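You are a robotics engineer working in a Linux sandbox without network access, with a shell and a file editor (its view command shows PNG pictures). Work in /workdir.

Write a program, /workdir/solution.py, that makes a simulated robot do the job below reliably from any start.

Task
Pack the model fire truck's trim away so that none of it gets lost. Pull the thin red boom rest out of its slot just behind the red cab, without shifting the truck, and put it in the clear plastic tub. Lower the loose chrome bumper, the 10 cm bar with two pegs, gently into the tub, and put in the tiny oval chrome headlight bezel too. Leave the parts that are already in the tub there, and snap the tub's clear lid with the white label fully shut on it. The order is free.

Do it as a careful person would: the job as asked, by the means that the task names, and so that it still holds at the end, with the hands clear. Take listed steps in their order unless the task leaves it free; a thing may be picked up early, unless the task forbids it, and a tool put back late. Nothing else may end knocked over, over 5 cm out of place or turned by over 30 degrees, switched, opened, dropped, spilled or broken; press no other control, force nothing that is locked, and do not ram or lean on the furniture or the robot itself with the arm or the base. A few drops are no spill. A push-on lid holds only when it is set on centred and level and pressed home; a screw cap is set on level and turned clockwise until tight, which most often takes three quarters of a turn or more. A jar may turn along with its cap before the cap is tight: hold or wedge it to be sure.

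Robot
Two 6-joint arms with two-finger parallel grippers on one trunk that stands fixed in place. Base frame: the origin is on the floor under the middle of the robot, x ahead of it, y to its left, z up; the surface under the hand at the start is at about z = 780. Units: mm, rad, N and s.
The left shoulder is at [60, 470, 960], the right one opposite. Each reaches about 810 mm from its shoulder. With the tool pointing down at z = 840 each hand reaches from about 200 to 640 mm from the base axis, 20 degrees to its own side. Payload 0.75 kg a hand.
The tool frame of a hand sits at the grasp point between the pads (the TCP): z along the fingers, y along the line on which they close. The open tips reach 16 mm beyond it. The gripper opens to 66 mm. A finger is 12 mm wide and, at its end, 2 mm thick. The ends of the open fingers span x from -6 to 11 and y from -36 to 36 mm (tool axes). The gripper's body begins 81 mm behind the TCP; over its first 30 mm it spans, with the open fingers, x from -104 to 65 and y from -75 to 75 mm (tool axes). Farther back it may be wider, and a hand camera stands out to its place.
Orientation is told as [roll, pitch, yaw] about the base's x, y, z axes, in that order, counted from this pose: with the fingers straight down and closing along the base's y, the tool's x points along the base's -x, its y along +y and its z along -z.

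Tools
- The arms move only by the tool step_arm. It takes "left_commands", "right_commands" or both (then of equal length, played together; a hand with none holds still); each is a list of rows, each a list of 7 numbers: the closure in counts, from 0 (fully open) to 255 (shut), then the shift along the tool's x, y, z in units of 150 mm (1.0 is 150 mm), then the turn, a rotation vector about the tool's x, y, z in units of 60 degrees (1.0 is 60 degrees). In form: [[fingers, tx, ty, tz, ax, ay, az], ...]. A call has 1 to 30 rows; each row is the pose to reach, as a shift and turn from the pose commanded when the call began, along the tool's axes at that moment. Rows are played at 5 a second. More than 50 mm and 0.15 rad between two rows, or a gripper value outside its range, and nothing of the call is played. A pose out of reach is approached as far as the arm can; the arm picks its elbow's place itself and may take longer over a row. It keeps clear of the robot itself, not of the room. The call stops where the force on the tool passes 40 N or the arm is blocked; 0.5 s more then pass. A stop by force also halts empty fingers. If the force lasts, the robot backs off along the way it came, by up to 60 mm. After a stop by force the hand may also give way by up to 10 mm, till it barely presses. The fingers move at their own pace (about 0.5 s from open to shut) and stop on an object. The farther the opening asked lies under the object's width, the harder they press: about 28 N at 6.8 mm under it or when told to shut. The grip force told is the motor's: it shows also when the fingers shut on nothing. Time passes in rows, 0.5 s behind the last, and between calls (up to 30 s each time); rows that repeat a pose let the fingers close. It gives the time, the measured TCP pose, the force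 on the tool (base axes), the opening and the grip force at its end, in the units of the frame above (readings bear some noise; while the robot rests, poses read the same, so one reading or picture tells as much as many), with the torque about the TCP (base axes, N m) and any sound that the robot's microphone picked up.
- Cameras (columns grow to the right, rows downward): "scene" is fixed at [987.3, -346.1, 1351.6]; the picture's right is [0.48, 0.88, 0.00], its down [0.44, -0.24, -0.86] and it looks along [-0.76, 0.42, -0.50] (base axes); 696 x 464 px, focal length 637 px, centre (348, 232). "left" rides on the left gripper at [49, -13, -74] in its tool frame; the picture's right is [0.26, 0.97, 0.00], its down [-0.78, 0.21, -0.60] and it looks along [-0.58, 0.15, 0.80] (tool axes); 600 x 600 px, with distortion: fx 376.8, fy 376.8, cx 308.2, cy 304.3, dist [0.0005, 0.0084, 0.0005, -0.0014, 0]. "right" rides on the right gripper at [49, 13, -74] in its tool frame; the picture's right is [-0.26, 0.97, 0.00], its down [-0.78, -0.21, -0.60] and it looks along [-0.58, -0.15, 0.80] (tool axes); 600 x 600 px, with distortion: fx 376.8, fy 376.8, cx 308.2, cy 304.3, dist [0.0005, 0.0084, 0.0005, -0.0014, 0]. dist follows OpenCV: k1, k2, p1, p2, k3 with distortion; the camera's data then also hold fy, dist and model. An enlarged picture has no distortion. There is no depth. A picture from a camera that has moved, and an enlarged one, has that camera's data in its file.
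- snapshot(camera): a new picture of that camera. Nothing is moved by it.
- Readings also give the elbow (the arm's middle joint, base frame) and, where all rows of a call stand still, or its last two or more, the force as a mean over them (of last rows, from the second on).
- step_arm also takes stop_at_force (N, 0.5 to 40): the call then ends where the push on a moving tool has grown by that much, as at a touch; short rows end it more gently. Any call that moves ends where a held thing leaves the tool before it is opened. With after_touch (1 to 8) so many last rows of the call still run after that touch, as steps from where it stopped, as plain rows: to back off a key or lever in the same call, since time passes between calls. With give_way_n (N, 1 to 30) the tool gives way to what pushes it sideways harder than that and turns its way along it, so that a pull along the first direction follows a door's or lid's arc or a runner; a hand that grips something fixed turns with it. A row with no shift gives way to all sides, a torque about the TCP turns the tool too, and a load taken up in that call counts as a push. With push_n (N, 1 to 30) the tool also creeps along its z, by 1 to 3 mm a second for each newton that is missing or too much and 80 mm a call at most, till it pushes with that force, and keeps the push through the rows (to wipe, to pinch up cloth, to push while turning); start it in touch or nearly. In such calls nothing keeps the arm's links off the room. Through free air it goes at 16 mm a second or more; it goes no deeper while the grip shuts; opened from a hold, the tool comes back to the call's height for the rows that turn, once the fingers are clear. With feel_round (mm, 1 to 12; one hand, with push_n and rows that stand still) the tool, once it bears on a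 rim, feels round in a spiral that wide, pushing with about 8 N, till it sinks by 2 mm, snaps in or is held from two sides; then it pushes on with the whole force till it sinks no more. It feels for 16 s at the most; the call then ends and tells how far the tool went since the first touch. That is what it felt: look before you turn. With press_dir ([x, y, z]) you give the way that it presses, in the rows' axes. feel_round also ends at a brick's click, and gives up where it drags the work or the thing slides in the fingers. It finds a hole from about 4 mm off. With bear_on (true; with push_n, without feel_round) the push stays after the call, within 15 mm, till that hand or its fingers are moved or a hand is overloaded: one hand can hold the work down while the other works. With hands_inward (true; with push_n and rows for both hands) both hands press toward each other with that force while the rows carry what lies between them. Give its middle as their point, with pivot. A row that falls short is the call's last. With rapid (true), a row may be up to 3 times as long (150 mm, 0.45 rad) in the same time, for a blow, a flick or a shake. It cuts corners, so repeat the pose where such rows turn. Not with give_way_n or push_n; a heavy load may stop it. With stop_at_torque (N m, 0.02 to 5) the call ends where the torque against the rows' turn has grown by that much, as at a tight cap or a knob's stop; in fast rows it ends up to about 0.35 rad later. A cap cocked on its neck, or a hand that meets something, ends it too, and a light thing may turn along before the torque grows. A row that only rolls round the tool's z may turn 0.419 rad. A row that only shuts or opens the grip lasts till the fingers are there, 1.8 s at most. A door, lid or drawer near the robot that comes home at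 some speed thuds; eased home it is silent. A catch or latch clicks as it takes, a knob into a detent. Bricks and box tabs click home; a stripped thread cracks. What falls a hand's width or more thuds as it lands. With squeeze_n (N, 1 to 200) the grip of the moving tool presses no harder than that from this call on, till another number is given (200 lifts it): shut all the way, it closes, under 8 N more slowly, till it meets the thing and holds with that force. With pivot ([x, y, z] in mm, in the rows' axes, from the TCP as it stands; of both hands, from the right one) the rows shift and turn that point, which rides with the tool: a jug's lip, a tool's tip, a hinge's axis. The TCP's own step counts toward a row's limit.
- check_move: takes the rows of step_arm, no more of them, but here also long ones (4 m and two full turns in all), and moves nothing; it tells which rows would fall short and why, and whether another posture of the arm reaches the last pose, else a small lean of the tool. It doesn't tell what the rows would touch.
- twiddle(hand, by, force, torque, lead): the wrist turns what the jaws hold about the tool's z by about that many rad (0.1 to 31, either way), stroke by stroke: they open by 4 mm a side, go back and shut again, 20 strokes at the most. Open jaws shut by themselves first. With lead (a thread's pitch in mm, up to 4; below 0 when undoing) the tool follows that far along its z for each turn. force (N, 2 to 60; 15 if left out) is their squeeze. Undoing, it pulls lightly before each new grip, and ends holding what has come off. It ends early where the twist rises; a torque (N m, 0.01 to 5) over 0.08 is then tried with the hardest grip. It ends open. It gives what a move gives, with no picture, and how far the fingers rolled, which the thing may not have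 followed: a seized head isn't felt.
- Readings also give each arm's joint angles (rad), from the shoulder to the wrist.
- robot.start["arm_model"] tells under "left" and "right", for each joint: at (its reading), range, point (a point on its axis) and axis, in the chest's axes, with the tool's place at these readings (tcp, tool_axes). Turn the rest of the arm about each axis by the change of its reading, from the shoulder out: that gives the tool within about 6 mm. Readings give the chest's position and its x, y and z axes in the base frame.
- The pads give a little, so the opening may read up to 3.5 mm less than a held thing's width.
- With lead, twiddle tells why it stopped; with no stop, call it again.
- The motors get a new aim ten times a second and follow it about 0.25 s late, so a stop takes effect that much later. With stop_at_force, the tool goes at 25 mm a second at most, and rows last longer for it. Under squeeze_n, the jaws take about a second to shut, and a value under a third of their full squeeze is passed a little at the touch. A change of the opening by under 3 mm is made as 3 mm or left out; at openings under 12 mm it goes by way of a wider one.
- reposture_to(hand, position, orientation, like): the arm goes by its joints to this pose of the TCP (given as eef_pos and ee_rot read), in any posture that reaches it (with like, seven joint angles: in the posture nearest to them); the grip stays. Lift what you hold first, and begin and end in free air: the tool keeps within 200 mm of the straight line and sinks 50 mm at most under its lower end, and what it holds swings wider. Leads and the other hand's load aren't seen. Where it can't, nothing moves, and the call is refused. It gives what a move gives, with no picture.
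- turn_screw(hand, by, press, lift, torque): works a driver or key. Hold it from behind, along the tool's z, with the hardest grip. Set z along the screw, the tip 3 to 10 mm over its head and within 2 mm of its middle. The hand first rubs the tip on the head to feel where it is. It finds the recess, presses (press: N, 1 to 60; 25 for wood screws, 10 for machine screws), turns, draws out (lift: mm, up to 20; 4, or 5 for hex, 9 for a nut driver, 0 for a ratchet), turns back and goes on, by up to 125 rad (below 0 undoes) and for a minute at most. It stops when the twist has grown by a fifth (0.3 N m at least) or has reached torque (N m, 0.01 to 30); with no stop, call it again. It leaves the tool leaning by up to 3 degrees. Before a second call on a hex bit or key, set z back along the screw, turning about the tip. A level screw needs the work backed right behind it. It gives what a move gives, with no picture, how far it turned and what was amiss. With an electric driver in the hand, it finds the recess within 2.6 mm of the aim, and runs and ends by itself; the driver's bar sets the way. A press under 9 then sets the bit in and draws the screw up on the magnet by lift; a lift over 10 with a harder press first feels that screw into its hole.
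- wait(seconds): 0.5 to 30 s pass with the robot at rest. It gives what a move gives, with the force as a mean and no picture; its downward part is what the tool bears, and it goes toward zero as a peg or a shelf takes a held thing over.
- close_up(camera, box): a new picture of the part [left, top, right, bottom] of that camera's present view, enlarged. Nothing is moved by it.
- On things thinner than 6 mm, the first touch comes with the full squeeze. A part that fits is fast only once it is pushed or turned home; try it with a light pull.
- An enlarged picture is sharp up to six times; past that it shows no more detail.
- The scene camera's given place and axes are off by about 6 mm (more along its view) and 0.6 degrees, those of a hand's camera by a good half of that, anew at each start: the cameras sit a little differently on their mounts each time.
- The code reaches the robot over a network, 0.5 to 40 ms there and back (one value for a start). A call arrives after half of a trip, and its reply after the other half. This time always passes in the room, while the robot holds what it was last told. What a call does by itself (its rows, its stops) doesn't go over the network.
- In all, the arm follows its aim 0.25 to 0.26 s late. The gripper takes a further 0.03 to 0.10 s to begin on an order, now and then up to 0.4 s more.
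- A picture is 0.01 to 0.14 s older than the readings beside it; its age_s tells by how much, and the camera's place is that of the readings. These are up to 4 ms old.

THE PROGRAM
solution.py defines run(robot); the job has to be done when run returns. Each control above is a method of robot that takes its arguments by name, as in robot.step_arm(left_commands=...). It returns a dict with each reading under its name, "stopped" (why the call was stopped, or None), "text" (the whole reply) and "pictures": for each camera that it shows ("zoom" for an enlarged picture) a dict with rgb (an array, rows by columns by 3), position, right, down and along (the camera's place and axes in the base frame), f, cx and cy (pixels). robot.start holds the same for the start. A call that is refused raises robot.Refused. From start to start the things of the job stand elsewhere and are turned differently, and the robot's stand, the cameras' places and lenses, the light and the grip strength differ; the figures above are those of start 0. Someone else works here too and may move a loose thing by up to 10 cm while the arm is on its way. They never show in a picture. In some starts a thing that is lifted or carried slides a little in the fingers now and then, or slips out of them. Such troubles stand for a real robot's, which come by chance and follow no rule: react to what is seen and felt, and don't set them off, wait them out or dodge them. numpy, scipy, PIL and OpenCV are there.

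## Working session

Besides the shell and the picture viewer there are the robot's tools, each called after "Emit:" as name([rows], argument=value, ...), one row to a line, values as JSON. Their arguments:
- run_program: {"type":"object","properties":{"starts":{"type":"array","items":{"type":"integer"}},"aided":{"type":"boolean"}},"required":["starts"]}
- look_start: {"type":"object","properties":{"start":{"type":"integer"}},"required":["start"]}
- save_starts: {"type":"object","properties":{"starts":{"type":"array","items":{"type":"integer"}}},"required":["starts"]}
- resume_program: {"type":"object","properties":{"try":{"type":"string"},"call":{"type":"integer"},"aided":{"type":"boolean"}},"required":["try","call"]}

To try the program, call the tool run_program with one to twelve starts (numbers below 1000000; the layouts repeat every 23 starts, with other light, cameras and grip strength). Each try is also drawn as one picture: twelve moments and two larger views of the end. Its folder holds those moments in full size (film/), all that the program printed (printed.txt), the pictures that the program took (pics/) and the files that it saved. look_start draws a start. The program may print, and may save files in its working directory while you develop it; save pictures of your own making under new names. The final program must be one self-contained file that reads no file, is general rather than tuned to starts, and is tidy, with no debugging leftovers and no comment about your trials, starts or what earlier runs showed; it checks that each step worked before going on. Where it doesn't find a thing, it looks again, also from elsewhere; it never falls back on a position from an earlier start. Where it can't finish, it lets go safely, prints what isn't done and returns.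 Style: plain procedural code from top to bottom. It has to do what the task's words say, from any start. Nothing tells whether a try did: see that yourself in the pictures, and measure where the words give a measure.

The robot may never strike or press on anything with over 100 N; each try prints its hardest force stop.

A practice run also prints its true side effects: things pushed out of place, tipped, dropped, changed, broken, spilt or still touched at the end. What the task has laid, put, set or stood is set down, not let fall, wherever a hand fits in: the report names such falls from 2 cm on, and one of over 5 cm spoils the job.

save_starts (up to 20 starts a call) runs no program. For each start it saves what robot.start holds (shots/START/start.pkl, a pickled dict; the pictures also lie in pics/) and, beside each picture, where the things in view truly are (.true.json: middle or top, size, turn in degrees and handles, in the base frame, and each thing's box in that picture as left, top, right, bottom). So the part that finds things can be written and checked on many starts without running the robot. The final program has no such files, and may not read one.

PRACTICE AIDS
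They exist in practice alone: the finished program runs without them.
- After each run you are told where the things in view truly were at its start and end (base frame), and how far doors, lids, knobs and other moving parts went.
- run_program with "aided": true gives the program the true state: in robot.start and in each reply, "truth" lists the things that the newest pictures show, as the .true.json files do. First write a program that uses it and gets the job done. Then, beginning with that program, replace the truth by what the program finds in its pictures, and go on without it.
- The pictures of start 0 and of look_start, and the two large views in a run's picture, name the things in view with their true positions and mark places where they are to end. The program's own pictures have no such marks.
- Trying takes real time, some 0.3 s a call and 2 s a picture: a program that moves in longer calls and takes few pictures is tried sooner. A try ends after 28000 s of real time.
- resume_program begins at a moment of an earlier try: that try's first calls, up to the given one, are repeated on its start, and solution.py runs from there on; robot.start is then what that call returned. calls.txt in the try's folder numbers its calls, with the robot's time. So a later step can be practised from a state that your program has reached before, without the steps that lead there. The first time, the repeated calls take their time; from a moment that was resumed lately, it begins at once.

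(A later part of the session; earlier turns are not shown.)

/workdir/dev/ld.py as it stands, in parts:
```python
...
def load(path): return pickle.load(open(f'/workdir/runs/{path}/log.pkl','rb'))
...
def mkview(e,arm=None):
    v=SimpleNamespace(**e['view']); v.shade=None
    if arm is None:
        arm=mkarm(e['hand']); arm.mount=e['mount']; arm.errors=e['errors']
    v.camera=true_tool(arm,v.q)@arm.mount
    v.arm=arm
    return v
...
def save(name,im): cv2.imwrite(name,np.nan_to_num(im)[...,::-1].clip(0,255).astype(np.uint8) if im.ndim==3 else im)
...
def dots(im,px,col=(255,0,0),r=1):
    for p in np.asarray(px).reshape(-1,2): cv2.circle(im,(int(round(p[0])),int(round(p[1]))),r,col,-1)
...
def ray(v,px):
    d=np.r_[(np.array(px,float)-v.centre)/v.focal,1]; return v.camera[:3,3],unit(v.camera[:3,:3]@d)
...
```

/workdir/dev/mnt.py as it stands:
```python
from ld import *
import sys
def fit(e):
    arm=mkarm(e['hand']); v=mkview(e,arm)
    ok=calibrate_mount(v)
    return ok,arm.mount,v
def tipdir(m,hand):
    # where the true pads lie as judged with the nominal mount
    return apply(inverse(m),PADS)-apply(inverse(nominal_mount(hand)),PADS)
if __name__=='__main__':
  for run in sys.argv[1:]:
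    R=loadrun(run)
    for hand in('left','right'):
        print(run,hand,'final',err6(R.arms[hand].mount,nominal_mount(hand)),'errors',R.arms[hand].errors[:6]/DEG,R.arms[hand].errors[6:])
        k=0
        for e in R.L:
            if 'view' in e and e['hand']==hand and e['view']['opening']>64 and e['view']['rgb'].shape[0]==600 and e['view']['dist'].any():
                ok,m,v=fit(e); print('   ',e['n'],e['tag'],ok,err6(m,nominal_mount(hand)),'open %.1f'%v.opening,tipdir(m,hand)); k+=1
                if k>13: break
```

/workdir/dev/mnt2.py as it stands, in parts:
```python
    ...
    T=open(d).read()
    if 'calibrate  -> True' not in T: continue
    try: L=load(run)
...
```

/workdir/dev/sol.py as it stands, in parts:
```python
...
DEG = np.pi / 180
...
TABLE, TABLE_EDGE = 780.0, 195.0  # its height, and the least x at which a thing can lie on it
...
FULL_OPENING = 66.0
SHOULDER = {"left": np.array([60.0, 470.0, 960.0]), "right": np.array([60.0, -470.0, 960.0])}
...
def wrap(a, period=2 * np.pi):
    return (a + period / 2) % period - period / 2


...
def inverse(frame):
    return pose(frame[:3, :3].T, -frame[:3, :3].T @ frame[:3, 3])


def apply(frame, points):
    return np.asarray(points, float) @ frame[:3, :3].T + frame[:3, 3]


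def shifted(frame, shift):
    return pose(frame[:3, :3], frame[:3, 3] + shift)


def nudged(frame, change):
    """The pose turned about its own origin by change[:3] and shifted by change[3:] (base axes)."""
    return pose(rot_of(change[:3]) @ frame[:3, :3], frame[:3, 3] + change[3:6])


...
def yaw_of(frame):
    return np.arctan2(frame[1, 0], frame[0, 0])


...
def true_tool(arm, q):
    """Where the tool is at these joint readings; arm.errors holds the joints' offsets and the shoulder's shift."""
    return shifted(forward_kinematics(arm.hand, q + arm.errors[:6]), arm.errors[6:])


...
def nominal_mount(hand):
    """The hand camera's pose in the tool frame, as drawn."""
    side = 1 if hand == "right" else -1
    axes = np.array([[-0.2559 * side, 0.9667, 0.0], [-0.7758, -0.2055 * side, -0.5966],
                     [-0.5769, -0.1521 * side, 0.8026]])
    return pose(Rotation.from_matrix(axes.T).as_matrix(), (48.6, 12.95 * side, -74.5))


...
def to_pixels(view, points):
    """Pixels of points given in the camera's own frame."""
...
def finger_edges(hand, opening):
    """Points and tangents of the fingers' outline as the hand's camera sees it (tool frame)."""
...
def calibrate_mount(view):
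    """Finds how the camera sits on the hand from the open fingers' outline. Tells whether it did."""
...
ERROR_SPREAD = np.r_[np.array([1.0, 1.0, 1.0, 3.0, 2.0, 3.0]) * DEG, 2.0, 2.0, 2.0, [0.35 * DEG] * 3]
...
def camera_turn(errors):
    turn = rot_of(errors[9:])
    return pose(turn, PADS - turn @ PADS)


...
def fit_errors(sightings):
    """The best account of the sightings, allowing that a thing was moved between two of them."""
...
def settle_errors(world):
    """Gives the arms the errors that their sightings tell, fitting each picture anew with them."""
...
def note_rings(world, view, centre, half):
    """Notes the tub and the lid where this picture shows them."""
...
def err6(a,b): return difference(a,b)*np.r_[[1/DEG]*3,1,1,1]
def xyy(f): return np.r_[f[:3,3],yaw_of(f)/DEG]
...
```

```bash
cd /workdir/dev; cat ../src/30_rim.py; cat > cal.py <<'E'
from ld import *
import sys,sol
def replay(run,verbose=True,stop=True):
    L=load(run); S=[e for e in L if e['tag']=='state'][-1]
    arms={h:SimpleNamespace(hand=h,mount=nominal_mount(h),errors=np.zeros(9),mount_known=False,opening=FULL_OPENING) for h in SHOULDER}
    w=SimpleNamespace(arms=arms,places={},sightings=[]); last=None; res=[]
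    E=[e for e in L if 'view' in e and e['tag'] in('survey','calibrate')]
    E=[e for e in E if e['n']<=max(x['n'] for x in E if x['tag']=='calibrate')]
    for i,e in enumerate(E):
        arm=arms[e['hand']]; v=mkview(e,arm)
        if not arm.mount_known: arm.mount_known=calibrate_mount(v)
        o,d=ray(v,v.centre+(0,-.3*377)); t=o+d*(TABLE+(15 if e['tag']=='calibrate' else 0)-o[2])/d[2]
        v.n=e['n']; note_rings(w,v,t,(210,260) if e['tag']=='calibrate' else (190,260))
        if e['tag']=='calibrate' and e['hand']=='right' and (i==len(E)-1 or E[i+1]['hand']=='left'):
            ok=settle_errors(w); res.append(ok)
            if verbose:
                a=fit_errors(w.sightings); print('round',ok,'cost',a.cost,'agree',a.agrees.mean())
                for h in arms: print('  ',h,arms[h].errors[:6]/DEG,arms[h].errors[6:],err6(arms[h].mount,nominal_mount(h)))
                for s,g,p in zip(w.sightings,a.agrees,a.places):
                    f=true_tool(s.view.arm,s.view.q)@s.seen
                    print('   ',s.view.n,s.hand,s.name,'%.2f'%s.support,g,'at',xyy(f),'tilt',f[:2,2]/DEG,'spell',xyy(p))
    return w,res
if __name__=='__main__': replay(sys.argv[1])
E
python3 cal.py 067_start5000
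```

```text
# ---------------------------------------------------------------- the clear tub and its lid
# Both show as pale lines on the wood: rounded rectangles of (half length, half width,
# corner radius, height). Their frames lie in their undersides, with x along the length.

TUB_RIM, TUB_FLOOR = (91.0, 63.1, 49.2, 49.2), (81.9, 54.0, 40.2, 1.0)
LID_PANEL, LID_CREST = (85.1, 57.2, 43.4, 1.0), (88.1, 60.2, 46.5, 7.0)
LABEL = np.array([(-48.9, -43.3), (-45.3, -45.0), (-41.8, -45.1), (-15.1, -40.7), (17.3, -38.3), (25.3, -38.2),
                  (51.5, -40.0), (56.1, -39.7), (59.8, -38.0), (62.0, -35.7), (63.3, -32.7), (63.7, -30.3),
                  (61.7, 11.0), (61.0, 15.4), (59.5, 17.7), (57.9, 19.2), (55.7, 20.2), (53.0, 20.5),
                  (-34.0, 16.5), (-37.2, 16.0), (-40.5, 13.7), (-42.3, 9.7), (-47.7, -18.2), (-52.2, -33.0),
                  (-52.5, -37.0), (-51.5, -40.4)])
HALF_TURN = flat_pose(0, 0, np.pi, 0)


def along_polygon(corners, height, count=160):
    """Evenly spread points on a closed polygon, and their tangents."""
    ring = np.vstack([corners, corners[:1]])
    gone = np.r_[0, np.cumsum(np.linalg.norm(np.diff(ring, axis=0), axis=1))]
    at = np.arange(count) * gone[-1] / count
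    before, points, after = (np.c_[np.interp((at + k) % gone[-1], gone, ring[:, 0]),
                                   np.interp((at + k) % gone[-1], gone, ring[:, 1]), np.full(count, height)]
                             for k in (-1, 0, 1))
    return points, unit(after - before)


def outline(shape, count=160):
    """Evenly spread points on a rounded rectangle, anticlockwise, and their tangents."""
    length, width, radius, height = shape
    turn = (np.arange(4)[:, None] + np.linspace(0, 1, 40)).ravel() * np.pi / 2
    corners = np.repeat([(1, 1), (-1, 1), (-1, -1), (1, -1)], 40, 0) * (length - radius, width - radius)
    return along_polygon(corners + radius * np.c_[np.cos(turn), np.sin(turn)], height, count)


def depth_inside(shape, points):
    """How far points (in the shape's frame) lie inside a rounded rectangle; below 0 outside."""
    beyond = np.abs(points[..., :2]) - (shape[0] - shape[2], shape[1] - shape[2])
    return shape[2] - np.linalg.norm(np.maximum(beyond, 0), axis=-1) - np.minimum(beyond.max(-1), 0)


def paleness(image):
    return np.log(image[..., 2] + 20)


def ring_candidates(view, shape, plane, half, count=3):
    """Poses in this plane at which a ring of this shape best follows the picture's pale lines."""
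    grid = plan_grid(plane @ flat_pose(0, 0, 0, shape[3]), half, 1.0)
    pale = paleness(plan_picture(view, grid))
    xx, yy, xy = (ndimage.gaussian_filter(pale, 1.3, order=o, truncate=3.5) for o in ((0, 2), (2, 0), (1, 1)))
    lines = np.nan_to_num((xx - yy) + 2j * xy) * (np.nan_to_num(xx + yy) < 0)
    lines /= np.hypot(np.abs(lines), 0.02)
    lines = (cv2.GaussianBlur(lines.real, (0, 0), 2.2) + 1j * cv2.GaussianBlur(lines.imag, (0, 0), 2.2))[::2, ::2]
    size = [fft.next_fast_len(n + 52) for n in lines.shape]
    spectrum = fft.fft2(lines.astype(np.complex64), size)
    points, tangents = outline(shape, 240)
    best, best_yaw = np.full(lines.shape, -np.inf), np.zeros(lines.shape)
    for yaw in np.arange(0, 180, 7.5) * DEG:
        heading = np.exp(2j * (np.arctan2(tangents[:, 1], tangents[:, 0]) + yaw))
        for scale in (0.95, 1.0, 1.05):
            cells = np.round(points @ rot_z(yaw).T * scale / 2).astype(int)
            stencil = np.zeros(size, np.complex64)
            np.add.at(stencil, (cells[:, 1], cells[:, 0]), heading)
            score = fft.ifft2(spectrum * np.conj(fft.fft2(stencil))).real[:lines.shape[0], :lines.shape[1]]
            best_yaw[score > best] = yaw
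            best = np.maximum(best, score)
    found = []
    for _ in range(count):
        row, column = np.unravel_index(best.argmax(), best.shape)
        found.append(plane @ flat_pose(2 * column - half[0], 2 * row - half[1], best_yaw[row, column], 0))
        best[max(row - 5, 0):row + 6, max(column - 5, 0):column + 6] = -np.inf
    return found


def pale_line(shape):
    return (*outline(shape), 2, 0.012)


def fit_lines(view, guess, stages, slack):
    """Fits a pose to the picture's lines, from wide searches to narrow ones.

    A stage is (lines, reach in mm), and a line is (points, tangents, order, least strength).
    slack is how far the pose may be from the guess (tilt, turn, sideways, height). Gives the
    pose, the share of each last line that the picture bears out, and the share in view."""
    pale = paleness(clear_of_fingers(view))
    spread = np.array([slack[0], slack[0], slack[1], slack[2], slack[2], slack[3]])
    frame = guess
    for lines, reach in stages:
        per_mm = view.focal[0] / np.linalg.norm(frame[:3, 3] - view.camera[:3, 3])
        width, reach = max(0.9, 0.5 * per_mm), max(1.5, reach * per_mm)
        points, targets, normals, counts = [], [], [], []
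        for ring, tangents, order, least in lines:
            pixels, across = across_line(view, frame, ring, tangents)
            found, strength, seen = find_across(pale, pixels, across, reach, order, width)
            good = strength > least
            points.append(ring[good]), targets.append(found[good]), normals.append(across[good])
            counts.append((good.sum(), seen.sum()))
        points, targets, normals = np.vstack(points), np.vstack(targets), np.vstack(normals)
        if len(points) < 25:
            return SimpleNamespace(pose=guess, support=np.zeros(len(stages[-1][0])), in_view=0.0, information=None)

        def misfit(trial):
            return ((project(view, apply(trial, points)) - targets) * normals).sum(1)

        frame, information = settle_pose(frame, misfit, lambda trial: difference(trial, guess) / spread,
                                         max(0.3, reach / 5))
    close = np.split(np.abs(misfit(frame)) < 0.5 * width + 0.1, np.cumsum([c[0] for c in counts])[:-1])
    return SimpleNamespace(pose=frame, information=information, in_view=np.mean([c[1] for c in counts]) / 160,
                           support=np.array([c.sum() / max(n[1], 40) for c, n in zip(close, counts)]))


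LOOSE = (3 * DEG, 10 * DEG, 15.0, 12.0)
ANYHOW = (20 * DEG, 10 * DEG, 15.0, 20.0)
LYING = (0.4 * DEG, 10 * DEG, 15.0, 1.0)
FIXED = (0.2 * DEG, 0.2 * DEG, 0.3, 0.3)


def fit_tub(view, guess, slack=LOOSE, reach=8.0):
    rim = [pale_line(TUB_RIM)]
    both = rim + [pale_line(TUB_FLOOR)]
    stages = [(rim, reach), (rim, reach / 2), (rim, 2.0), (both, 3.0), (both, 1.5), (both, 1.0)]
    return fit_lines(view, guess, stages, slack)


def fit_lid(view, guess, slack=LOOSE, reach=10.0):
    label = [(*along_polygon(LABEL, 1.0), 1, 0.04)]
    both = label + [pale_line(LID_PANEL)]
    stages = [(label, reach), (label, reach / 2), (label, 2.5), (label, 1.5), (both, 2.0), (both, 1.3), (both, 1.0)]
    return fit_lines(view, guess, stages, slack)
round False cost 69.81751047968726 agree 0.7647058823529411
   left [ 0.03 -0.69  0.53 -0.85 -1.92 -0.6 ] [-0.14  1.3   1.62] [ 0.1   0.66 -0.05  2.4   1.79 -6.91]
   right [-0.74 -0.68  0.59  0.81  0.09  3.15] [ 0.14 -1.3  -1.73] [-0.05 -0.1  -0.01 -2.63  0.52  2.7 ]
    2 left tub 1.00 False at [373.5   40.97 779.42 163.93] tilt [0.72 1.04] spell [373.41  40.55 780.   163.95]
    4 right lid 1.00 True at [ 380.53 -153.56  780.88   -0.75] tilt [-0.2  -0.04] spell [ 380.74 -153.54  780.     -0.78]
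    5 right tub 1.00 True at [373.56  40.48 779.65 164.04] tilt [-0.12 -0.09] spell [373.41  40.55 780.   163.95]
    5 right lid 0.94 True at [ 380.69 -152.86  779.99   -0.85] tilt [-0.21  0.5 ] spell [ 380.74 -153.54  780.     -0.78]
    6 left tub 1.00 True at [371.7   40.41 779.76 163.95] tilt [-1.   -0.06] spell [373.41  40.55 780.   163.95]
    7 left tub 0.91 False at [372.91  38.16 780.97 164.05] tilt [-0.68 -0.7 ] spell [373.41  40.55 780.   163.95]
    7 left lid 0.62 True at [ 380.76 -154.58  779.4    -0.69] tilt [-0.71 -0.14] spell [ 380.74 -153.54  780.     -0.78]
    8 left tub 0.98 True at [374.02  40.13 779.77 163.97] tilt [0.44 0.  ] spell [373.41  40.55 780.   163.95]
    9 left tub 0.96 False at [375.81  41.04 781.04 163.85] tilt [0.99 0.86] spell [373.41  40.55 780.   163.95]
    10 left tub 1.00 False at [373.21  42.75 779.93 164.07] tilt [-0.14  1.57] spell [373.41  40.55 780.   163.95]
    11 right tub 1.00 True at [373.    40.38 779.72 163.94] tilt [-0.24 -0.14] spell [373.41  40.55 780.   163.95]
    11 right lid 0.88 True at [ 380.56 -152.94  779.73   -0.93] tilt [-0.31  0.19] spell [ 380.74 -153.54  780.     -0.78]
    12 right lid 0.81 True at [ 380.97 -154.75  779.35   -0.71] tilt [-0.2   0.18] spell [ 380.74 -153.54  780.     -0.78]
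    13 right lid 1.00 True at [ 380.85 -153.28  780.97   -0.74] tilt [-0.1   0.29] spell [ 380.74 -153.54  780.     -0.78]
    14 right tub 0.99 True at [373.46  40.83 780.04 163.8 ] tilt [-0.07  0.1 ] spell [373.41  40.55 780.   163.95]
    14 right lid 0.88 True at [ 380.85 -153.75  780.37   -0.75] tilt [-0.07  0.02] spell [ 380.74 -153.54  780.     -0.78]
    15 right tub 1.00 True at [373.61  40.15 779.63 163.9 ] tilt [-0.36  0.05] spell [373.41  40.55 780.   163.95]
round True cost 132.9517232034761 agree 0.8064516129032258
   left [-0.05 -1.02  0.93 -0.89 -2.05 -0.95] [-0.09  1.42  0.69] [ 0.12  0.77  0.04  2.24  1.9  -7.  ]
   right [-0.56 -0.59  0.46  0.77  0.14  3.12] [ 0.09 -1.42 -1.74] [-0.07 -0.11  0.01 -2.61  0.51  2.71]
    2 left tub 1.00 False at [371.78  41.44 779.2  164.1 ] tilt [0.84 1.13] spell [372.05  41.34 780.   164.14]
    4 right lid 1.00 True at [ 380.01 -152.57  780.88   -0.54] tilt [-0.24 -0.03] spell [ 380.19 -152.55  780.     -0.55]
    5 right tub 1.00 True at [372.33  41.5  779.55 164.23] tilt [-0.17 -0.09] spell [372.05  41.34 780.   164.14]
    5 right lid 0.94 True at [ 380.12 -151.81  779.93   -0.65] tilt [-0.26  0.51] spell [ 380.19 -152.55  780.     -0.55]
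    6 left tub 1.00 True at [370.7   40.85 779.69 164.12] tilt [-1.09 -0.01] spell [372.05  41.34 780.   164.14]
    7 left tub 0.91 False at [371.45  38.91 780.4  164.26] tilt [-0.6  -0.79] spell [372.05  41.34 780.   164.14]
    7 left lid 0.62 True at [ 380.01 -153.79  778.52   -0.48] tilt [-0.64 -0.23] spell [ 380.19 -152.55  780.     -0.55]
    8 left tub 0.98 True at [372.59  40.77 779.74 164.15] tilt [ 0.51 -0.02] spell [372.05  41.34 780.   164.14]
    9 left tub 0.96 False at [374.25  41.95 780.4  163.97] tilt [1.14 1.03] spell [372.05  41.34 780.   164.14]
    10 left tub 1.00 False at [371.69  42.71 779.99 164.27] tilt [-0.08  1.71] spell [372.05  41.34 780.   164.14]
    11 right tub 1.00 True at [371.73  41.25 779.47 164.15] tilt [-0.29 -0.1 ] spell [372.05  41.34 780.   164.14]
    11 right lid 0.88 True at [ 379.98 -152.04  779.65   -0.73] tilt [-0.36  0.23] spell [ 380.19 -152.55  780.     -0.55]
    12 right lid 0.81 True at [ 380.42 -153.46  779.52   -0.5 ] tilt [-0.26  0.2 ] spell [ 380.19 -152.55  780.     -0.55]
    13 right lid 1.00 True at [ 380.19 -152.28  780.83   -0.54] tilt [-0.12  0.3 ] spell [ 380.19 -152.55  780.     -0.55]
    14 right tub 0.99 True at [371.93  41.75 779.96 164.04] tilt [-0.07  0.11] spell [372.05  41.34 780.   164.14]
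    14 right lid 0.88 True at [ 380.15 -152.8   780.34   -0.5 ] tilt [-0.07  0.04] spell [ 380.19 -152.55  780.     -0.55]
    15 right tub 1.00 True at [372.26  41.09 779.49 164.09] tilt [-0.38  0.09] spell [372.05  41.34 780.   164.14]
    16 left tub 1.00 True at [370.95  40.81 779.61 164.1 ] tilt [-0.69 -0.35] spell [372.05  41.34 780.   164.14]
    17 left tub 0.97 True at [372.74  39.3  780.71 164.09] tilt [ 0.06 -0.52] spell [372.05  41.34 780.   164.14]
    17 left lid 0.65 True at [ 380.46 -152.7   779.94   -0.31] tilt [-0.11 -0.07] spell [ 380.19 -152.55  780.     -0.55]
    18 left tub 0.98 True at [372.83  41.6  780.11 164.18] tilt [0.64 0.61] spell [372.05  41.34 780.   164.14]
    19 left tub 0.97 False at [374.09  43.18 781.01 164.03] tilt [1.02 1.57] spell [372.05  41.34 780.   164.14]
    20 left tub 1.00 False at [371.1   43.15 780.01 164.29] tilt [-0.5  1.7] spell [372.05  41.34 780.   164.14]
    21 right tub 1.00 True at [371.85  41.28 779.37 164.16] tilt [-0.36 -0.13] spell [372.05  41.34 780.   164.14]
    21 right lid 0.86 True at [ 380.03 -152.03  779.34   -0.65] tilt [-0.44  0.19] spell [ 380.19 -152.55  780.     -0.55]
    22 right lid 0.90 True at [ 380.24 -153.56  779.66   -0.45] tilt [-0.21 -0.11] spell [ 380.19 -152.55  780.     -0.55]
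    23 right tub 1.00 True at [372.17  40.79 780.82 164.05] tilt [-0.13  0.23] spell [372.05  41.34 780.   164.14]
    23 right lid 1.00 True at [ 380.37 -152.62  780.9    -0.55] tilt [-0.14  0.26] spell [ 380.19 -152.55  780.     -0.55]
    24 right tub 1.00 True at [372.35  41.31 780.78 164.15] tilt [-0.13  0.26] spell [372.05  41.34 780.   164.14]
    24 right lid 0.83 True at [ 380.4  -152.39  780.86   -0.53] tilt [-0.3   0.06] spell [ 380.19 -152.55  780.     -0.55]
    25 right tub 1.00 True at [371.92  41.03 779.59 164.12] tilt [-0.27  0.04] spell [372.05  41.34 780.   164.14]
```

```bash
cd /workdir; ls runs/066_start5000/pics | head -6; for f in runs/066_start5000/pics/00[0-3]*_left.json; do cat $f | tr -d ' \n' | cut -c1-600; echo; done | head -3; python3 - <<'E'
import glob,json
seen=set()
for d in sorted(glob.glob('/workdir/runs/*')):
    s=int(d.split('start')[1])
    if s in seen: continue
    for h in('left','right'):
        fs=sorted(glob.glob(d+f'/pics/*_{h}.json'))
        if fs:
            j=json.load(open(fs[0])); seen.add(s)
            if s>=4016 or j.get('model')!='opencv' and s>3015: print(s,h,j.get('model'),j['f'],j.get('fy'),j['cx'],j['cy'],j.get('dist'))
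E
```

```text
000_left.json
000_left.png
000_right.json
000_right.png
000_scene.json
000_scene.png
{"position":[350.0,190.6,1085.8],"right":[-0.2534,0.9673,0.0104],"down":[0.781,0.1983,0.5922],"along":[0.5708,0.1582,-0.8057],"f":376.8,"cx":308.2,"cy":304.3,"fy":376.8,"dist":[0.0005,0.0084,0.0005,-0.0014,0],"model":"radial","age_s":0.019}

3016 left radial 376.8 376.8 308.2 304.3 [0.0005, 0.0084, 0.0005, -0.0014, 0]
3016 right radial 376.8 376.8 308.2 304.3 [0.0005, 0.0084, 0.0005, -0.0014, 0]
3017 left radial 376.8 376.8 308.2 304.3 [0.0005, 0.0084, 0.0005, -0.0014, 0]
3017 right radial 376.8 376.8 308.2 304.3 [0.0005, 0.0084, 0.0005, -0.0014, 0]
3018 left radial 376.8 376.8 308.2 304.3 [0.0005, 0.0084, 0.0005, -0.0014, 0]
3018 right radial 376.8 376.8 308.2 304.3 [0.0005, 0.0084, 0.0005, -0.0014, 0]
3019 left radial 376.8 376.8 308.2 304.3 [0.0005, 0.0084, 0.0005, -0.0014, 0]
3019 right radial 376.8 376.8 308.2 304.3 [0.0005, 0.0084, 0.0005, -0.0014, 0]
3020 left radial 376.8 376.8 308.2 304.3 [0.0005, 0.0084, 0.0005, -0.0014, 0]
3020 right radial 376.8 376.8 308.2 304.3 [0.0005, 0.0084, 0.0005, -0.0014, 0]
3021 left radial 376.8 376.8 308.2 304.3 [0.0005, 0.0084, 0.0005, -0.0014, 0]
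3021 right radial 376.8 376.8 308.2 304.3 [0.0005, 0.0084, 0.0005, -0.0014, 0]
3022 left radial 376.8 376.8 308.2 304.3 [0.0005, 0.0084, 0.0005, -0.0014, 0]
3022 right radial 376.8 376.8 308.2 304.3 [0.0005, 0.0084, 0.0005, -0.0014, 0]
4000 left radial 376.8 376.8 308.2 304.3 [0.0005, 0.0084, 0.0005, -0.0014, 0]
4000 right radial 376.8 376.8 308.2 304.3 [0.0005, 0.0084, 0.0005, -0.0014, 0]
4001 left radial 376.8 376.8 308.2 304.3 [0.0005, 0.0084, 0.0005, -0.0014, 0]
4001 right radial 376.8 376.8 308.2 304.3 [0.0005, 0.0084, 0.0005, -0.0014, 0]
4002 left radial 376.8 376.8 308.2 304.3 [0.0005, 0.0084, 0.0005, -0.0014, 0]
4002 right radial 376.8 376.8 308.2 304.3 [0.0005, 0.0084, 0.0005, -0.0014, 0]
4003 left radial 376.8 376.8 308.2 304.3 [0.0005, 0.0084, 0.0005, -0.0014, 0]
4003 right radial 376.8 376.8 308.2 304.3 [0.0005, 0.0084, 0.0005, -0.0014, 0]
4004 left radial 376.8 376.8 308.2 304.3 [0.0005, 0.0084, 0.0005, -0.0014, 0]
4004 right radial 376.8 376.8 308.2 304.3 [0.0005, 0.0084, 0.0005, -0.0014, 0]
4005 left radial 376.8 376.8 308.2 304.3 [0.0005, 0.0084, 0.0005, -0.0014, 0]
4005 right radial 376.8 376.8 308.2 304.3 [0.0005, 0.0084, 0.0005, -0.0014, 0]
4006 left radial 376.8 376.8 308.2 304.3 [0.0005, 0.0084, 0.0005, -0.0014, 0]
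4006 right radial 376.8 376.8 308.2 304.3 [0.0005, 0.0084, 0.0005, -0.0014, 0]
4007 left radial 376.8 376.8 308.2 304.3 [0.0005, 0.0084, 0.0005, -0.0014, 0]
4007 right radial 376.8 376.8 308.2 304.3 [0.0005, 0.0084, 0.0005, -0.0014, 0]
4008 left radial 376.8 376.8 308.2 304.3 [0.0005, 0.0084, 0.0005, -0.0014, 0]
4008 right radial 376.8 376.8 308.2 304.3 [0.0005, 0.0084, 0.0005, -0.0014, 0]
4009 left radial 376.8 376.8 308.2 304.3 [0.0005, 0.0084, 0.0005, -0.0014, 0]
4009 right radial 376.8 376.8 308.2 304.3 [0.0005, 0.0084, 0.0005, -0.0014, 0]
4010 left radial 376.8 376.8 308.2 304.3 [0.0005, 0.0084, 0.0005, -0.0014, 0]
4010 right radial 376.8 376.8 308.2 304.3 [0.0005, 0.0084, 0.0005, -0.0014, 0]
4011 left radial 376.8 376.8 308.2 304.3 [0.0005, 0.0084, 0.0005, -0.0014, 0]
4011 right radial 376.8 376.8 308.2 304.3 [0.0005, 0.0084, 0.0005, -0.0014, 0]
4012 left radial 376.8 376.8 308.2 304.3 [0.0005, 0.0084, 0.0005, -0.0014, 0]
4012 right radial 376.8 376.8 308.2 304.3 [0.0005, 0.0084, 0.0005, -0.0014, 0]
4013 left radial 376.8 376.8 308.2 304.3 [0.0005, 0.0084, 0.0005, -0.0014, 0]
4013 right radial 376.8 376.8 308.2 304.3 [0.0005, 0.0084, 0.0005, -0.0014, 0]
4014 left radial 376.8 376.8 308.2 304.3 [0.0005, 0.0084, 0.0005, -0.0014, 0]
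4014 right radial 376.8 376.8 308.2 304.3 [0.0005, 0.0084, 0.0005, -0.0014, 0]
4015 left radial 376.8 376.8 308.2 304.3 [0.0005, 0.0084, 0.0005, -0.0014, 0]
4015 right radial 376.8 376.8 308.2 304.3 [0.0005, 0.0084, 0.0005, -0.0014, 0]
4016 left radial 376.8 376.8 308.2 304.3 [0.0005, 0.0084, 0.0005, -0.0014, 0]
4016 right radial 376.8 376.8 308.2 304.3 [0.0005, 0.0084, 0.0005, -0.0014, 0]
4017 left radial 376.8 376.8 308.2 304.3 [0.0005, 0.0084, 0.0005, -0.0014, 0]
4017 right radial 376.8 376.8 308.2 304.3 [0.0005, 0.0084, 0.0005, -0.0014, 0]
4018 left radial 376.8 376.8 308.2 304.3 [0.0005, 0.0084, 0.0005, -0.0014, 0]
4018 right radial 376.8 376.8 308.2 304.3 [0.0005, 0.0084, 0.0005, -0.0014, 0]
4019 left radial 376.8 376.8 308.2 304.3 [0.0005, 0.0084, 0.0005, -0.0014, 0]
4019 right radial 376.8 376.8 308.2 304.3 [0.0005, 0.0084, 0.0005, -0.0014, 0]
4020 left radial 376.8 376.8 308.2 304.3 [0.0005, 0.0084, 0.0005, -0.0014, 0]
4020 right radial 376.8 376.8 308.2 304.3 [0.0005, 0.0084, 0.0005, -0.0014, 0]
4021 left radial 376.8 376.8 308.2 304.3 [0.0005, 0.0084, 0.0005, -0.0014, 0]
4021 right radial 376.8 376.8 308.2 304.3 [0.0005, 0.0084, 0.0005, -0.0014, 0]
4022 left radial 376.8 376.8 308.2 304.3 [0.0005, 0.0084, 0.0005, -0.0014, 0]
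4022 right radial 376.8 376.8 308.2 304.3 [0.0005, 0.0084, 0.0005, -0.0014, 0]
4023 left radial 376.8 376.8 308.2 304.3 [0.0005, 0.0084, 0.0005, -0.0014, 0]
4023 right radial 376.8 376.8 308.2 304.3 [0.0005, 0.0084, 0.0005, -0.0014, 0]
5000 left radial 376.8 376.8 308.2 304.3 [0.0005, 0.0084, 0.0005, -0.0014, 0]
5000 right radial 376.8 376.8 308.2 304.3 [0.0005, 0.0084, 0.0005, -0.0014, 0]
5001 left radial 376.8 376.8 308.2 304.3 [0.0005, 0.0084, 0.0005, -0.0014, 0]
5001 right radial 376.8 376.8 308.2 304.3 [0.0005, 0.0084, 0.0005, -0.0014, 0]
5002 left radial 376.8 376.8 308.2 304.3 [0.0005, 0.0084, 0.0005, -0.0014, 0]
5002 right radial 376.8 376.8 308.2 304.3 [0.0005, 0.0084, 0.0005, -0.0014, 0]
5003 left radial 376.8 376.8 308.2 304.3 [0.0005, 0.0084, 0.0005, -0.0014, 0]
5003 right radial 376.8 376.8 308.2 304.3 [0.0005, 0.0084, 0.0005, -0.0014, 0]
5004 left radial 376.8 376.8 308.2 304.3 [0.0005, 0.0084, 0.0005, -0.0014, 0]
5004 right radial 376.8 376.8 308.2 304.3 [0.0005, 0.0084, 0.0005, -0.0014, 0]
5005 left radial 376.8 376.8 308.2 304.3 [0.0005, 0.0084, 0.0005, -0.0014, 0]
5005 right radial 376.8 376.8 308.2 304.3 [0.0005, 0.0084, 0.0005, -0.0014, 0]
5006 left radial 376.8 376.8 308.2 304.3 [0.0005, 0.0084, 0.0005, -0.0014, 0]
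5006 right radial 376.8 376.8 308.2 304.3 [0.0005, 0.0084, 0.0005, -0.0014, 0]
5007 left radial 376.8 376.8 308.2 304.3 [0.0005, 0.0084, 0.0005, -0.0014, 0]
5007 right radial 376.8 376.8 308.2 304.3 [0.0005, 0.0084, 0.0005, -0.0014, 0]
5008 left radial 376.8 376.8 308.2 304.3 [0.0005, 0.0084, 0.0005, -0.0014, 0]
5008 right radial 376.8 376.8 308.2 304.3 [0.0005, 0.0084, 0.0005, -0.0014, 0]
5009 left radial 376.8 376.8 308.2 304.3 [0.0005, 0.0084, 0.0005, -0.0014, 0]
5009 right radial 376.8 376.8 308.2 304.3 [0.0005, 0.0084, 0.0005, -0.0014, 0]
5010 left radial 376.8 376.8 308.2 304.3 [0.0005, 0.0084, 0.0005, -0.0014, 0]
5010 right radial 376.8 376.8 308.2 304.3 [0.0005, 0.0084, 0.0005, -0.0014, 0]
5011 left radial 376.8 376.8 308.2 304.3 [0.0005, 0.0084, 0.0005, -0.0014, 0]
5011 right radial 376.8 376.8 308.2 304.3 [0.0005, 0.0084, 0.0005, -0.0014, 0]
```

```bash
cd /workdir/dev; cat > cal2.py <<'E'
import sol,sys
from ld import *
from cal import replay
sol.ERROR_SPREAD[9:]=float(sys.argv[2])*DEG
replay(sys.argv[1])
E
python3 cal2.py 067_start5000 1.5 | grep -v "right [tl]" | head -34
```

```text
round False cost 69.58362421528159 agree 0.7647058823529411
   left [ 0.03 -0.69  0.53 -0.86 -1.92 -1.01] [-0.14  1.27  1.58] [ 0.1   0.67  0.36  2.47  2.12 -6.91]
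   right [-0.75 -0.68  0.59  0.81  0.09  2.36] [ 0.14 -1.27 -1.73] [-0.06 -0.1   0.78 -2.81  1.1   2.7 ]
    2 left tub 1.00 False at [373.52  40.96 779.42 163.93] tilt [0.73 1.03] spell [373.44  40.55 780.   163.96]
    6 left tub 1.00 True at [371.75  40.42 779.76 163.95] tilt [-1.   -0.06] spell [373.44  40.55 780.   163.96]
    7 left tub 0.91 False at [372.94  38.17 780.96 164.05] tilt [-0.69 -0.7 ] spell [373.44  40.55 780.   163.96]
    7 left lid 0.62 True at [ 380.8  -154.57  779.39   -0.69] tilt [-0.72 -0.14] spell [ 380.78 -153.55  780.     -0.78]
    8 left tub 0.98 True at [374.04  40.13 779.77 163.97] tilt [ 0.44 -0.  ] spell [373.44  40.55 780.   163.96]
    9 left tub 0.96 False at [375.83  41.03 781.03 163.86] tilt [1.   0.86] spell [373.44  40.55 780.   163.96]
    10 left tub 1.00 False at [373.25  42.73 779.94 164.07] tilt [-0.14  1.58] spell [373.44  40.55 780.   163.96]
round True cost 132.55094692251177 agree 0.8064516129032258
   left [-0.06 -1.02  0.93 -0.89 -2.04 -2.27] [-0.09  1.43  0.71] [ 0.1   0.77  1.35  2.48  2.97 -7.  ]
   right [-0.56 -0.59  0.46  0.77  0.13  2.34] [ 0.09 -1.43 -1.74] [-0.07 -0.11  0.78 -2.79  1.07  2.71]
    2 left tub 1.00 False at [371.75  41.45 779.21 164.11] tilt [0.84 1.11] spell [372.    41.34 780.   164.15]
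    6 left tub 1.00 True at [370.66  40.87 779.69 164.13] tilt [-1.1 -0. ] spell [372.    41.34 780.   164.15]
    7 left tub 0.91 False at [371.4   38.91 780.4  164.27] tilt [-0.61 -0.79] spell [372.    41.34 780.   164.15]
    7 left lid 0.62 True at [ 380.01 -153.79  778.53   -0.46] tilt [-0.64 -0.23] spell [ 380.19 -152.55  780.     -0.54]
    8 left tub 0.98 True at [372.55  40.76 779.74 164.16] tilt [ 0.5  -0.03] spell [372.    41.34 780.   164.15]
    9 left tub 0.96 False at [374.23  41.94 780.4  163.98] tilt [1.14 1.02] spell [372.    41.34 780.   164.15]
    10 left tub 1.00 False at [371.69  42.7  779.99 164.28] tilt [-0.06  1.7 ] spell [372.    41.34 780.   164.15]
    16 left tub 1.00 True at [370.9   40.84 779.61 164.11] tilt [-0.71 -0.34] spell [372.    41.34 780.   164.15]
    17 left tub 0.97 True at [372.7   39.29 780.71 164.11] tilt [ 0.06 -0.52] spell [372.    41.34 780.   164.15]
    17 left lid 0.65 True at [ 380.46 -152.71  779.93   -0.3 ] tilt [-0.12 -0.07] spell [ 380.19 -152.55  780.     -0.54]
    18 left tub 0.98 True at [372.8   41.58 780.1  164.19] tilt [0.64 0.59] spell [372.    41.34 780.   164.15]
    19 left tub 0.97 False at [374.07  43.17 781.02 164.05] tilt [1.02 1.56] spell [372.    41.34 780.   164.15]
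    20 left tub 1.00 False at [371.1   43.15 780.   164.3 ] tilt [-0.48  1.7 ] spell [372.    41.34 780.   164.15]
```

```bash
cd /workdir/dev; cat > cal3.py <<'E'
import sol,sys
from ld import *
from cal import replay
w,_=replay(sys.argv[1],False)
S=w.sightings; hand=sys.argv[2]
def solve(turn,shift,scale=0):
    sp=np.r_[ERROR_SPREAD[:9],[turn*DEG]*3,[shift]*3]
    def frames(v):
        e={'left':v[:15]*sp,'right':v[15:30]*sp}; out=[]
        for s in S:
            x=e[s.hand]; base=nominal_mount(s.hand); m=s.view.arm.mount
            seen=inverse(m)@s.seen; seen=seen.copy(); seen[2,3]*=1+scale*v[36+(s.hand=='right')]*0.01
            out.append(true_tool(SimpleNamespace(hand=s.hand,errors=x[:9]),s.view.q)@shifted(camera_turn(x[:12]),x[12:])@m@seen)
        return out
    def mis(v):
        rows=[]
        for s,f in zip(S,frames(v)):
            x,y,yaw=v[30:33] if s.name=='tub' else v[33:36]
            rows.append(s.weight@np.r_[-f[1,2],f[0,2],wrap(yaw_of(f)-yaw,np.pi),f[:3,3]-(x,y,TABLE)])
        return np.r_[np.ravel(rows),v[:30],v[36:]]
    v=np.r_[np.zeros(30),[(p[0,3],p[1,3],yaw_of(p)) for p in (w.places['tub'],)][0],[(p[0,3],p[1,3],yaw_of(p)) for p in (w.places['lid'],)][0],0,0]
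    r=least_squares(mis,v,x_scale='jac'); v=r.x
    print('turn',turn,'shift',shift,'scale',scale,'cost',r.cost,'tub',v[30:32],'lid',v[33:35],'f%',v[36:]*scale)
    for h,x in(('left',v[:15]*sp),('right',v[15:30]*sp)):
        m=shifted(camera_turn(x[:12]),x[12:])@w.arms[h].mount
        print('  ',h,x[:6]/DEG,x[6:9],'mount',err6(m,nominal_mount(h)))
    print('   resid',np.linalg.norm(r.fun[:6*len(S)].reshape(-1,6),axis=1)[[s.hand==hand for s in S]])
solve(1.5,0.01); solve(1.5,5); solve(1.5,0.01,2); solve(1.5,5,2)
E
python3 cal3.py 067_start5000 left; python3 cal3.py 046_start3022 left
```

```text
turn 1.5 shift 0.01 scale 0 cost 210.99978393498594 tub [372.13  41.48] lid [ 380.31 -152.44] f% [0. 0.]
   left [-0.13 -0.6   1.07 -0.78 -2.34 -2.25] [-0.15  1.29  4.92] mount [-0.01  0.56  1.27  2.83  2.71 -6.81]
   right [-0.56 -0.59  0.44  0.77  0.15  3.04] [ 0.15 -1.29 -1.9 ] mount [-0.07 -0.12  0.09 -2.62  0.57  2.71]
   resid [4.12 5.36 6.16 3.77 2.53 6.37 6.02 4.5  4.78 1.21 2.65 8.03 6.95]
turn 1.5 shift 5 scale 0 cost 40.79774138946076 tub [370.82  42.64] lid [ 379.03 -150.76] f% [0. 0.]
   left [-0.08 -0.04  0.38 -0.79 -1.69 -0.79] [-0.11  0.78  0.84] mount [ -0.17  -0.29  -0.15   8.45   0.04 -11.25]
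   right [-0.39 -0.6   0.43  0.77  0.17  2.63] [ 0.11 -0.78 -2.14] mount [-0.01 -0.12  0.66 -2.72  1.75  2.61]
   resid [0.58 1.04 1.01 1.53 0.66 1.16 0.32 0.79 0.87 2.12 0.56 1.75 0.64]
turn 1.5 shift 0.01 scale 2 cost 76.45618092099564 tub [371.05  42.81] lid [ 379.4 -150.3] f% [-2.23 -0.07]
   left [-0.03 -0.23  0.51 -0.77 -1.69 -1.19] [-0.1   0.25  0.62] mount [-0.14 -0.04  0.15  3.62  1.55 -6.27]
   right [-0.43 -0.57  0.4   0.77  0.18  3.24] [ 0.1  -0.25 -2.1 ] mount [-0.09 -0.13 -0.1  -2.56  0.4   2.71]
   resid [2.64 2.01 2.33 3.68 1.88 2.4  1.58 2.13 2.06 3.94 1.34 2.95 1.85]
turn 1.5 shift 5 scale 2 cost 40.14693971805909 tub [370.89  42.61] lid [ 379.12 -150.91] f% [0.39 0.12]
   left [-0.07 -0.02  0.36 -0.79 -1.7  -0.79] [-0.11  0.85  0.79] mount [ -0.17  -0.3   -0.15   9.1   -0.12 -12.18]
   right [-0.4  -0.59  0.43  0.77  0.17  2.62] [ 0.11 -0.85 -2.14] mount [-0.01 -0.12  0.66 -2.5   1.77  2.34]
   resid [0.79 1.01 0.9  1.54 0.56 1.09 0.34 0.75 0.78 1.85 0.68 1.69 0.66]
turn 1.5 shift 0.01 scale 0 cost 21.10582793209271 tub [372.02  42.3 ] lid [ 380.25 -151.48] f% [0. 0.]
   left [-0.04 -0.07  0.37 -0.73 -1.65 -0.83] [-0.14  0.57  0.26] mount [-0.15  0.26 -0.02  0.71  0.58 -0.35]
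   right [-0.53 -0.69  0.53  0.84  0.06  2.7 ] [ 0.14 -0.57 -2.03] mount [-0.4  -0.14  0.68  1.44 -1.44  0.2 ]
   resid [1.05 0.93 1.27 1.04 0.36 1.46 1.25]
turn 1.5 shift 5 scale 0 cost 18.6018314696382 tub [371.2   42.45] lid [ 379.59 -151.14] f% [0. 0.]
   left [-0.1  -0.03  0.34 -0.73 -1.6  -0.71] [-0.13  0.72 -0.24] mount [-0.21  0.14 -0.24  1.49 -0.08 -0.89]
   right [-0.44 -0.7   0.52  0.85  0.09  2.55] [ 0.13 -0.72 -2.6 ] mount [-0.37 -0.12  0.9   1.34 -0.88 -0.26]
   resid [0.47 0.96 0.69 1.22 0.41 0.87 0.55]
turn 1.5 shift 0.01 scale 2 cost 19.912042272008872 tub [371.66  42.56] lid [ 379.98 -151.09] f% [-0.28 -0.03]
   left [-0.05 -0.05  0.36 -0.73 -1.6  -0.79] [-0.13  0.43 -0.3 ] mount [-0.16  0.18 -0.1   0.81  0.49 -0.29]
   right [-0.49 -0.69  0.52  0.84  0.07  2.72] [ 0.13 -0.43 -2.13] mount [-0.41 -0.14  0.67  1.45 -1.46  0.2 ]
   resid [0.68 1.09 0.9  1.35 0.37 1.03 0.74]
turn 1.5 shift 5 scale 2 cost 18.54348600916255 tub [371.26  42.44] lid [ 379.64 -151.2 ] f% [0.13 0.06]
   left [-0.1  -0.02  0.33 -0.74 -1.59 -0.7 ] [-0.13  0.74 -0.26] mount [-0.21  0.14 -0.23  1.71 -0.14 -1.2 ]
   right [-0.44 -0.7   0.52  0.85  0.09  2.55] [ 0.13 -0.74 -2.58] mount [-0.37 -0.13  0.9   1.46 -0.87 -0.4 ]
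   resid [0.52 0.97 0.65 1.19 0.43 0.85 0.57]
```

```bash
cd /workdir/dev; cat > fo.py <<'E'
from ld import *
from mnt import fit
ims=[]
for run in('067_start5000','046_start3022'):
    L=load(run); e=[e for e in L if 'view' in e and e['hand']=='left'][0]
    ok,m,v=fit(e); pts,_=finger_edges('left',66.0)
    im=cv2.resize(np.clip(v.rgb.astype(float)*1.5,0,255).astype(np.uint8),None,fx=2,fy=2,interpolation=cv2.INTER_CUBIC)
    dots(im,to_pixels(v,apply(inverse(m),pts))*2+.5,(255,0,0),1); dots(im,to_pixels(v,apply(inverse(nominal_mount('left')),pts))*2+.5,(0,255,0),1)
    ims.append(im[560:1200])
save('o.png',np.vstack(ims))
E
python3 fo.py
```

```text
(no output)
```

View /workdir/dev/o.png

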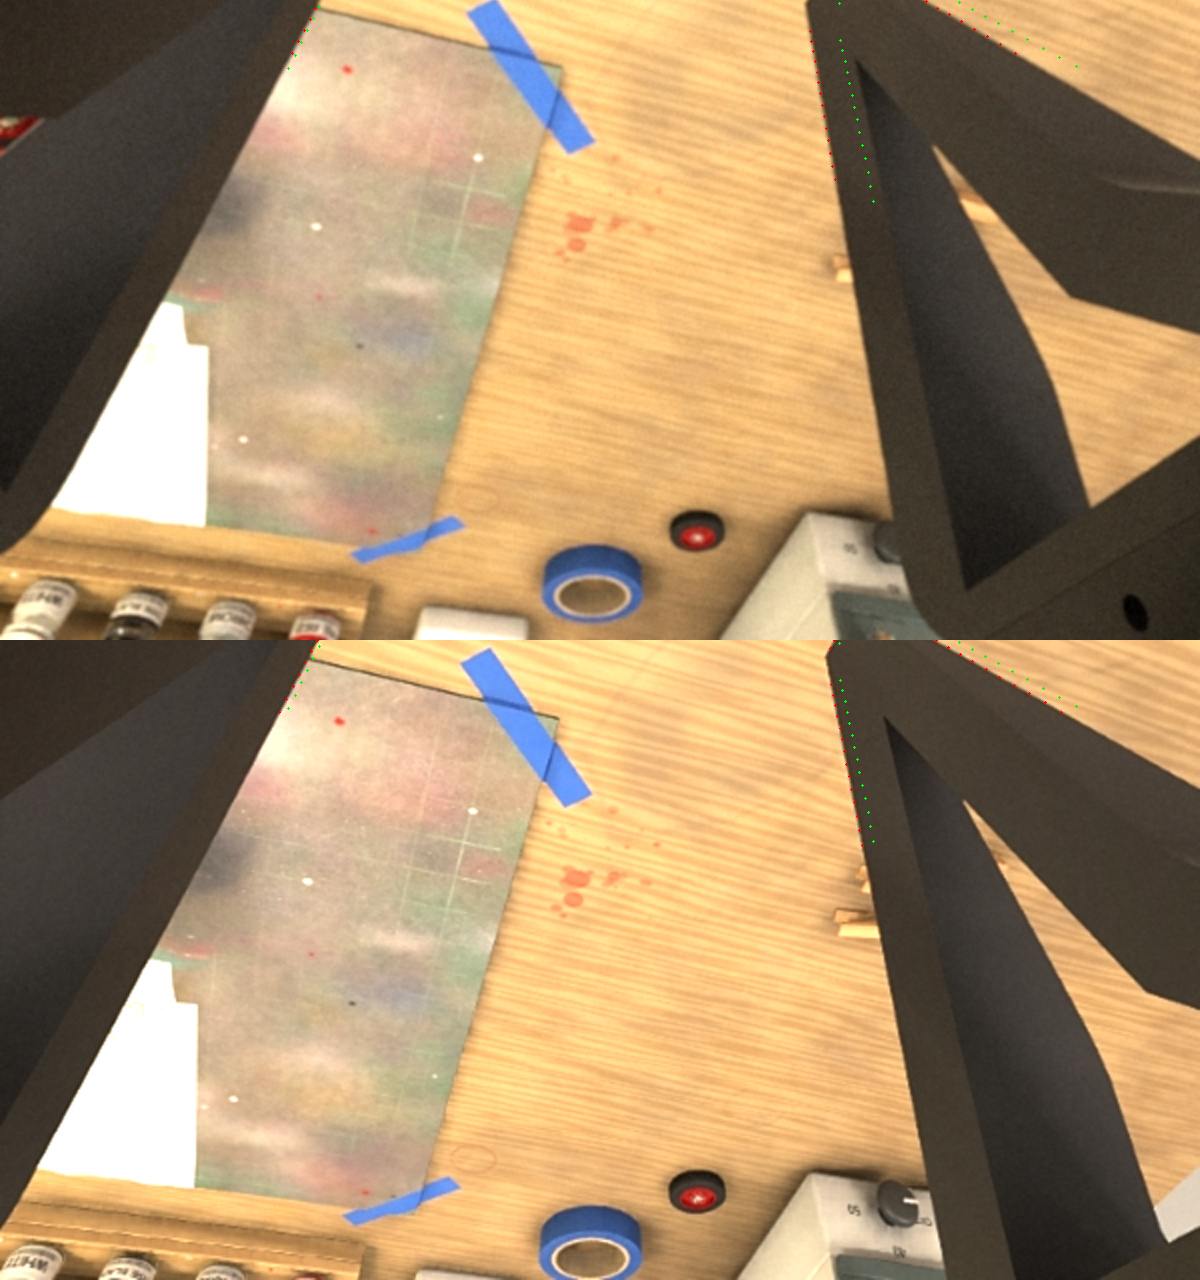

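```bash
cd /workdir/dev; cat > fo.py <<'E'
from ld import *
from mnt import fit
ims=[]
for run in('067_start5000','046_start3022'):
    L=load(run); e=[e for e in L if 'view' in e and e['hand']=='left'][0]
    ok,m,v=fit(e); pts,_=finger_edges('left',66.0)
    im=cv2.resize(np.clip(v.rgb.astype(float)*1.5,0,255).astype(np.uint8),None,fx=3,fy=3,interpolation=cv2.INTER_CUBIC)
    dots(im,to_pixels(v,apply(inverse(m),pts))*3+1,(255,0,0),2)
    if '5000' in run:
        m2=nudged(nominal_mount('left'),np.r_[np.array([-.17,-.29,-.15])*DEG,8.45,.04,-11.25])
        dots(im,to_pixels(v,apply(inverse(m2),pts))*3+1,(0,255,0),2)
    ims.append(im[560:1200,200:1750])
save('o.png',np.vstack(ims))
E
python3 fo.py
```

```text
(no output)
```

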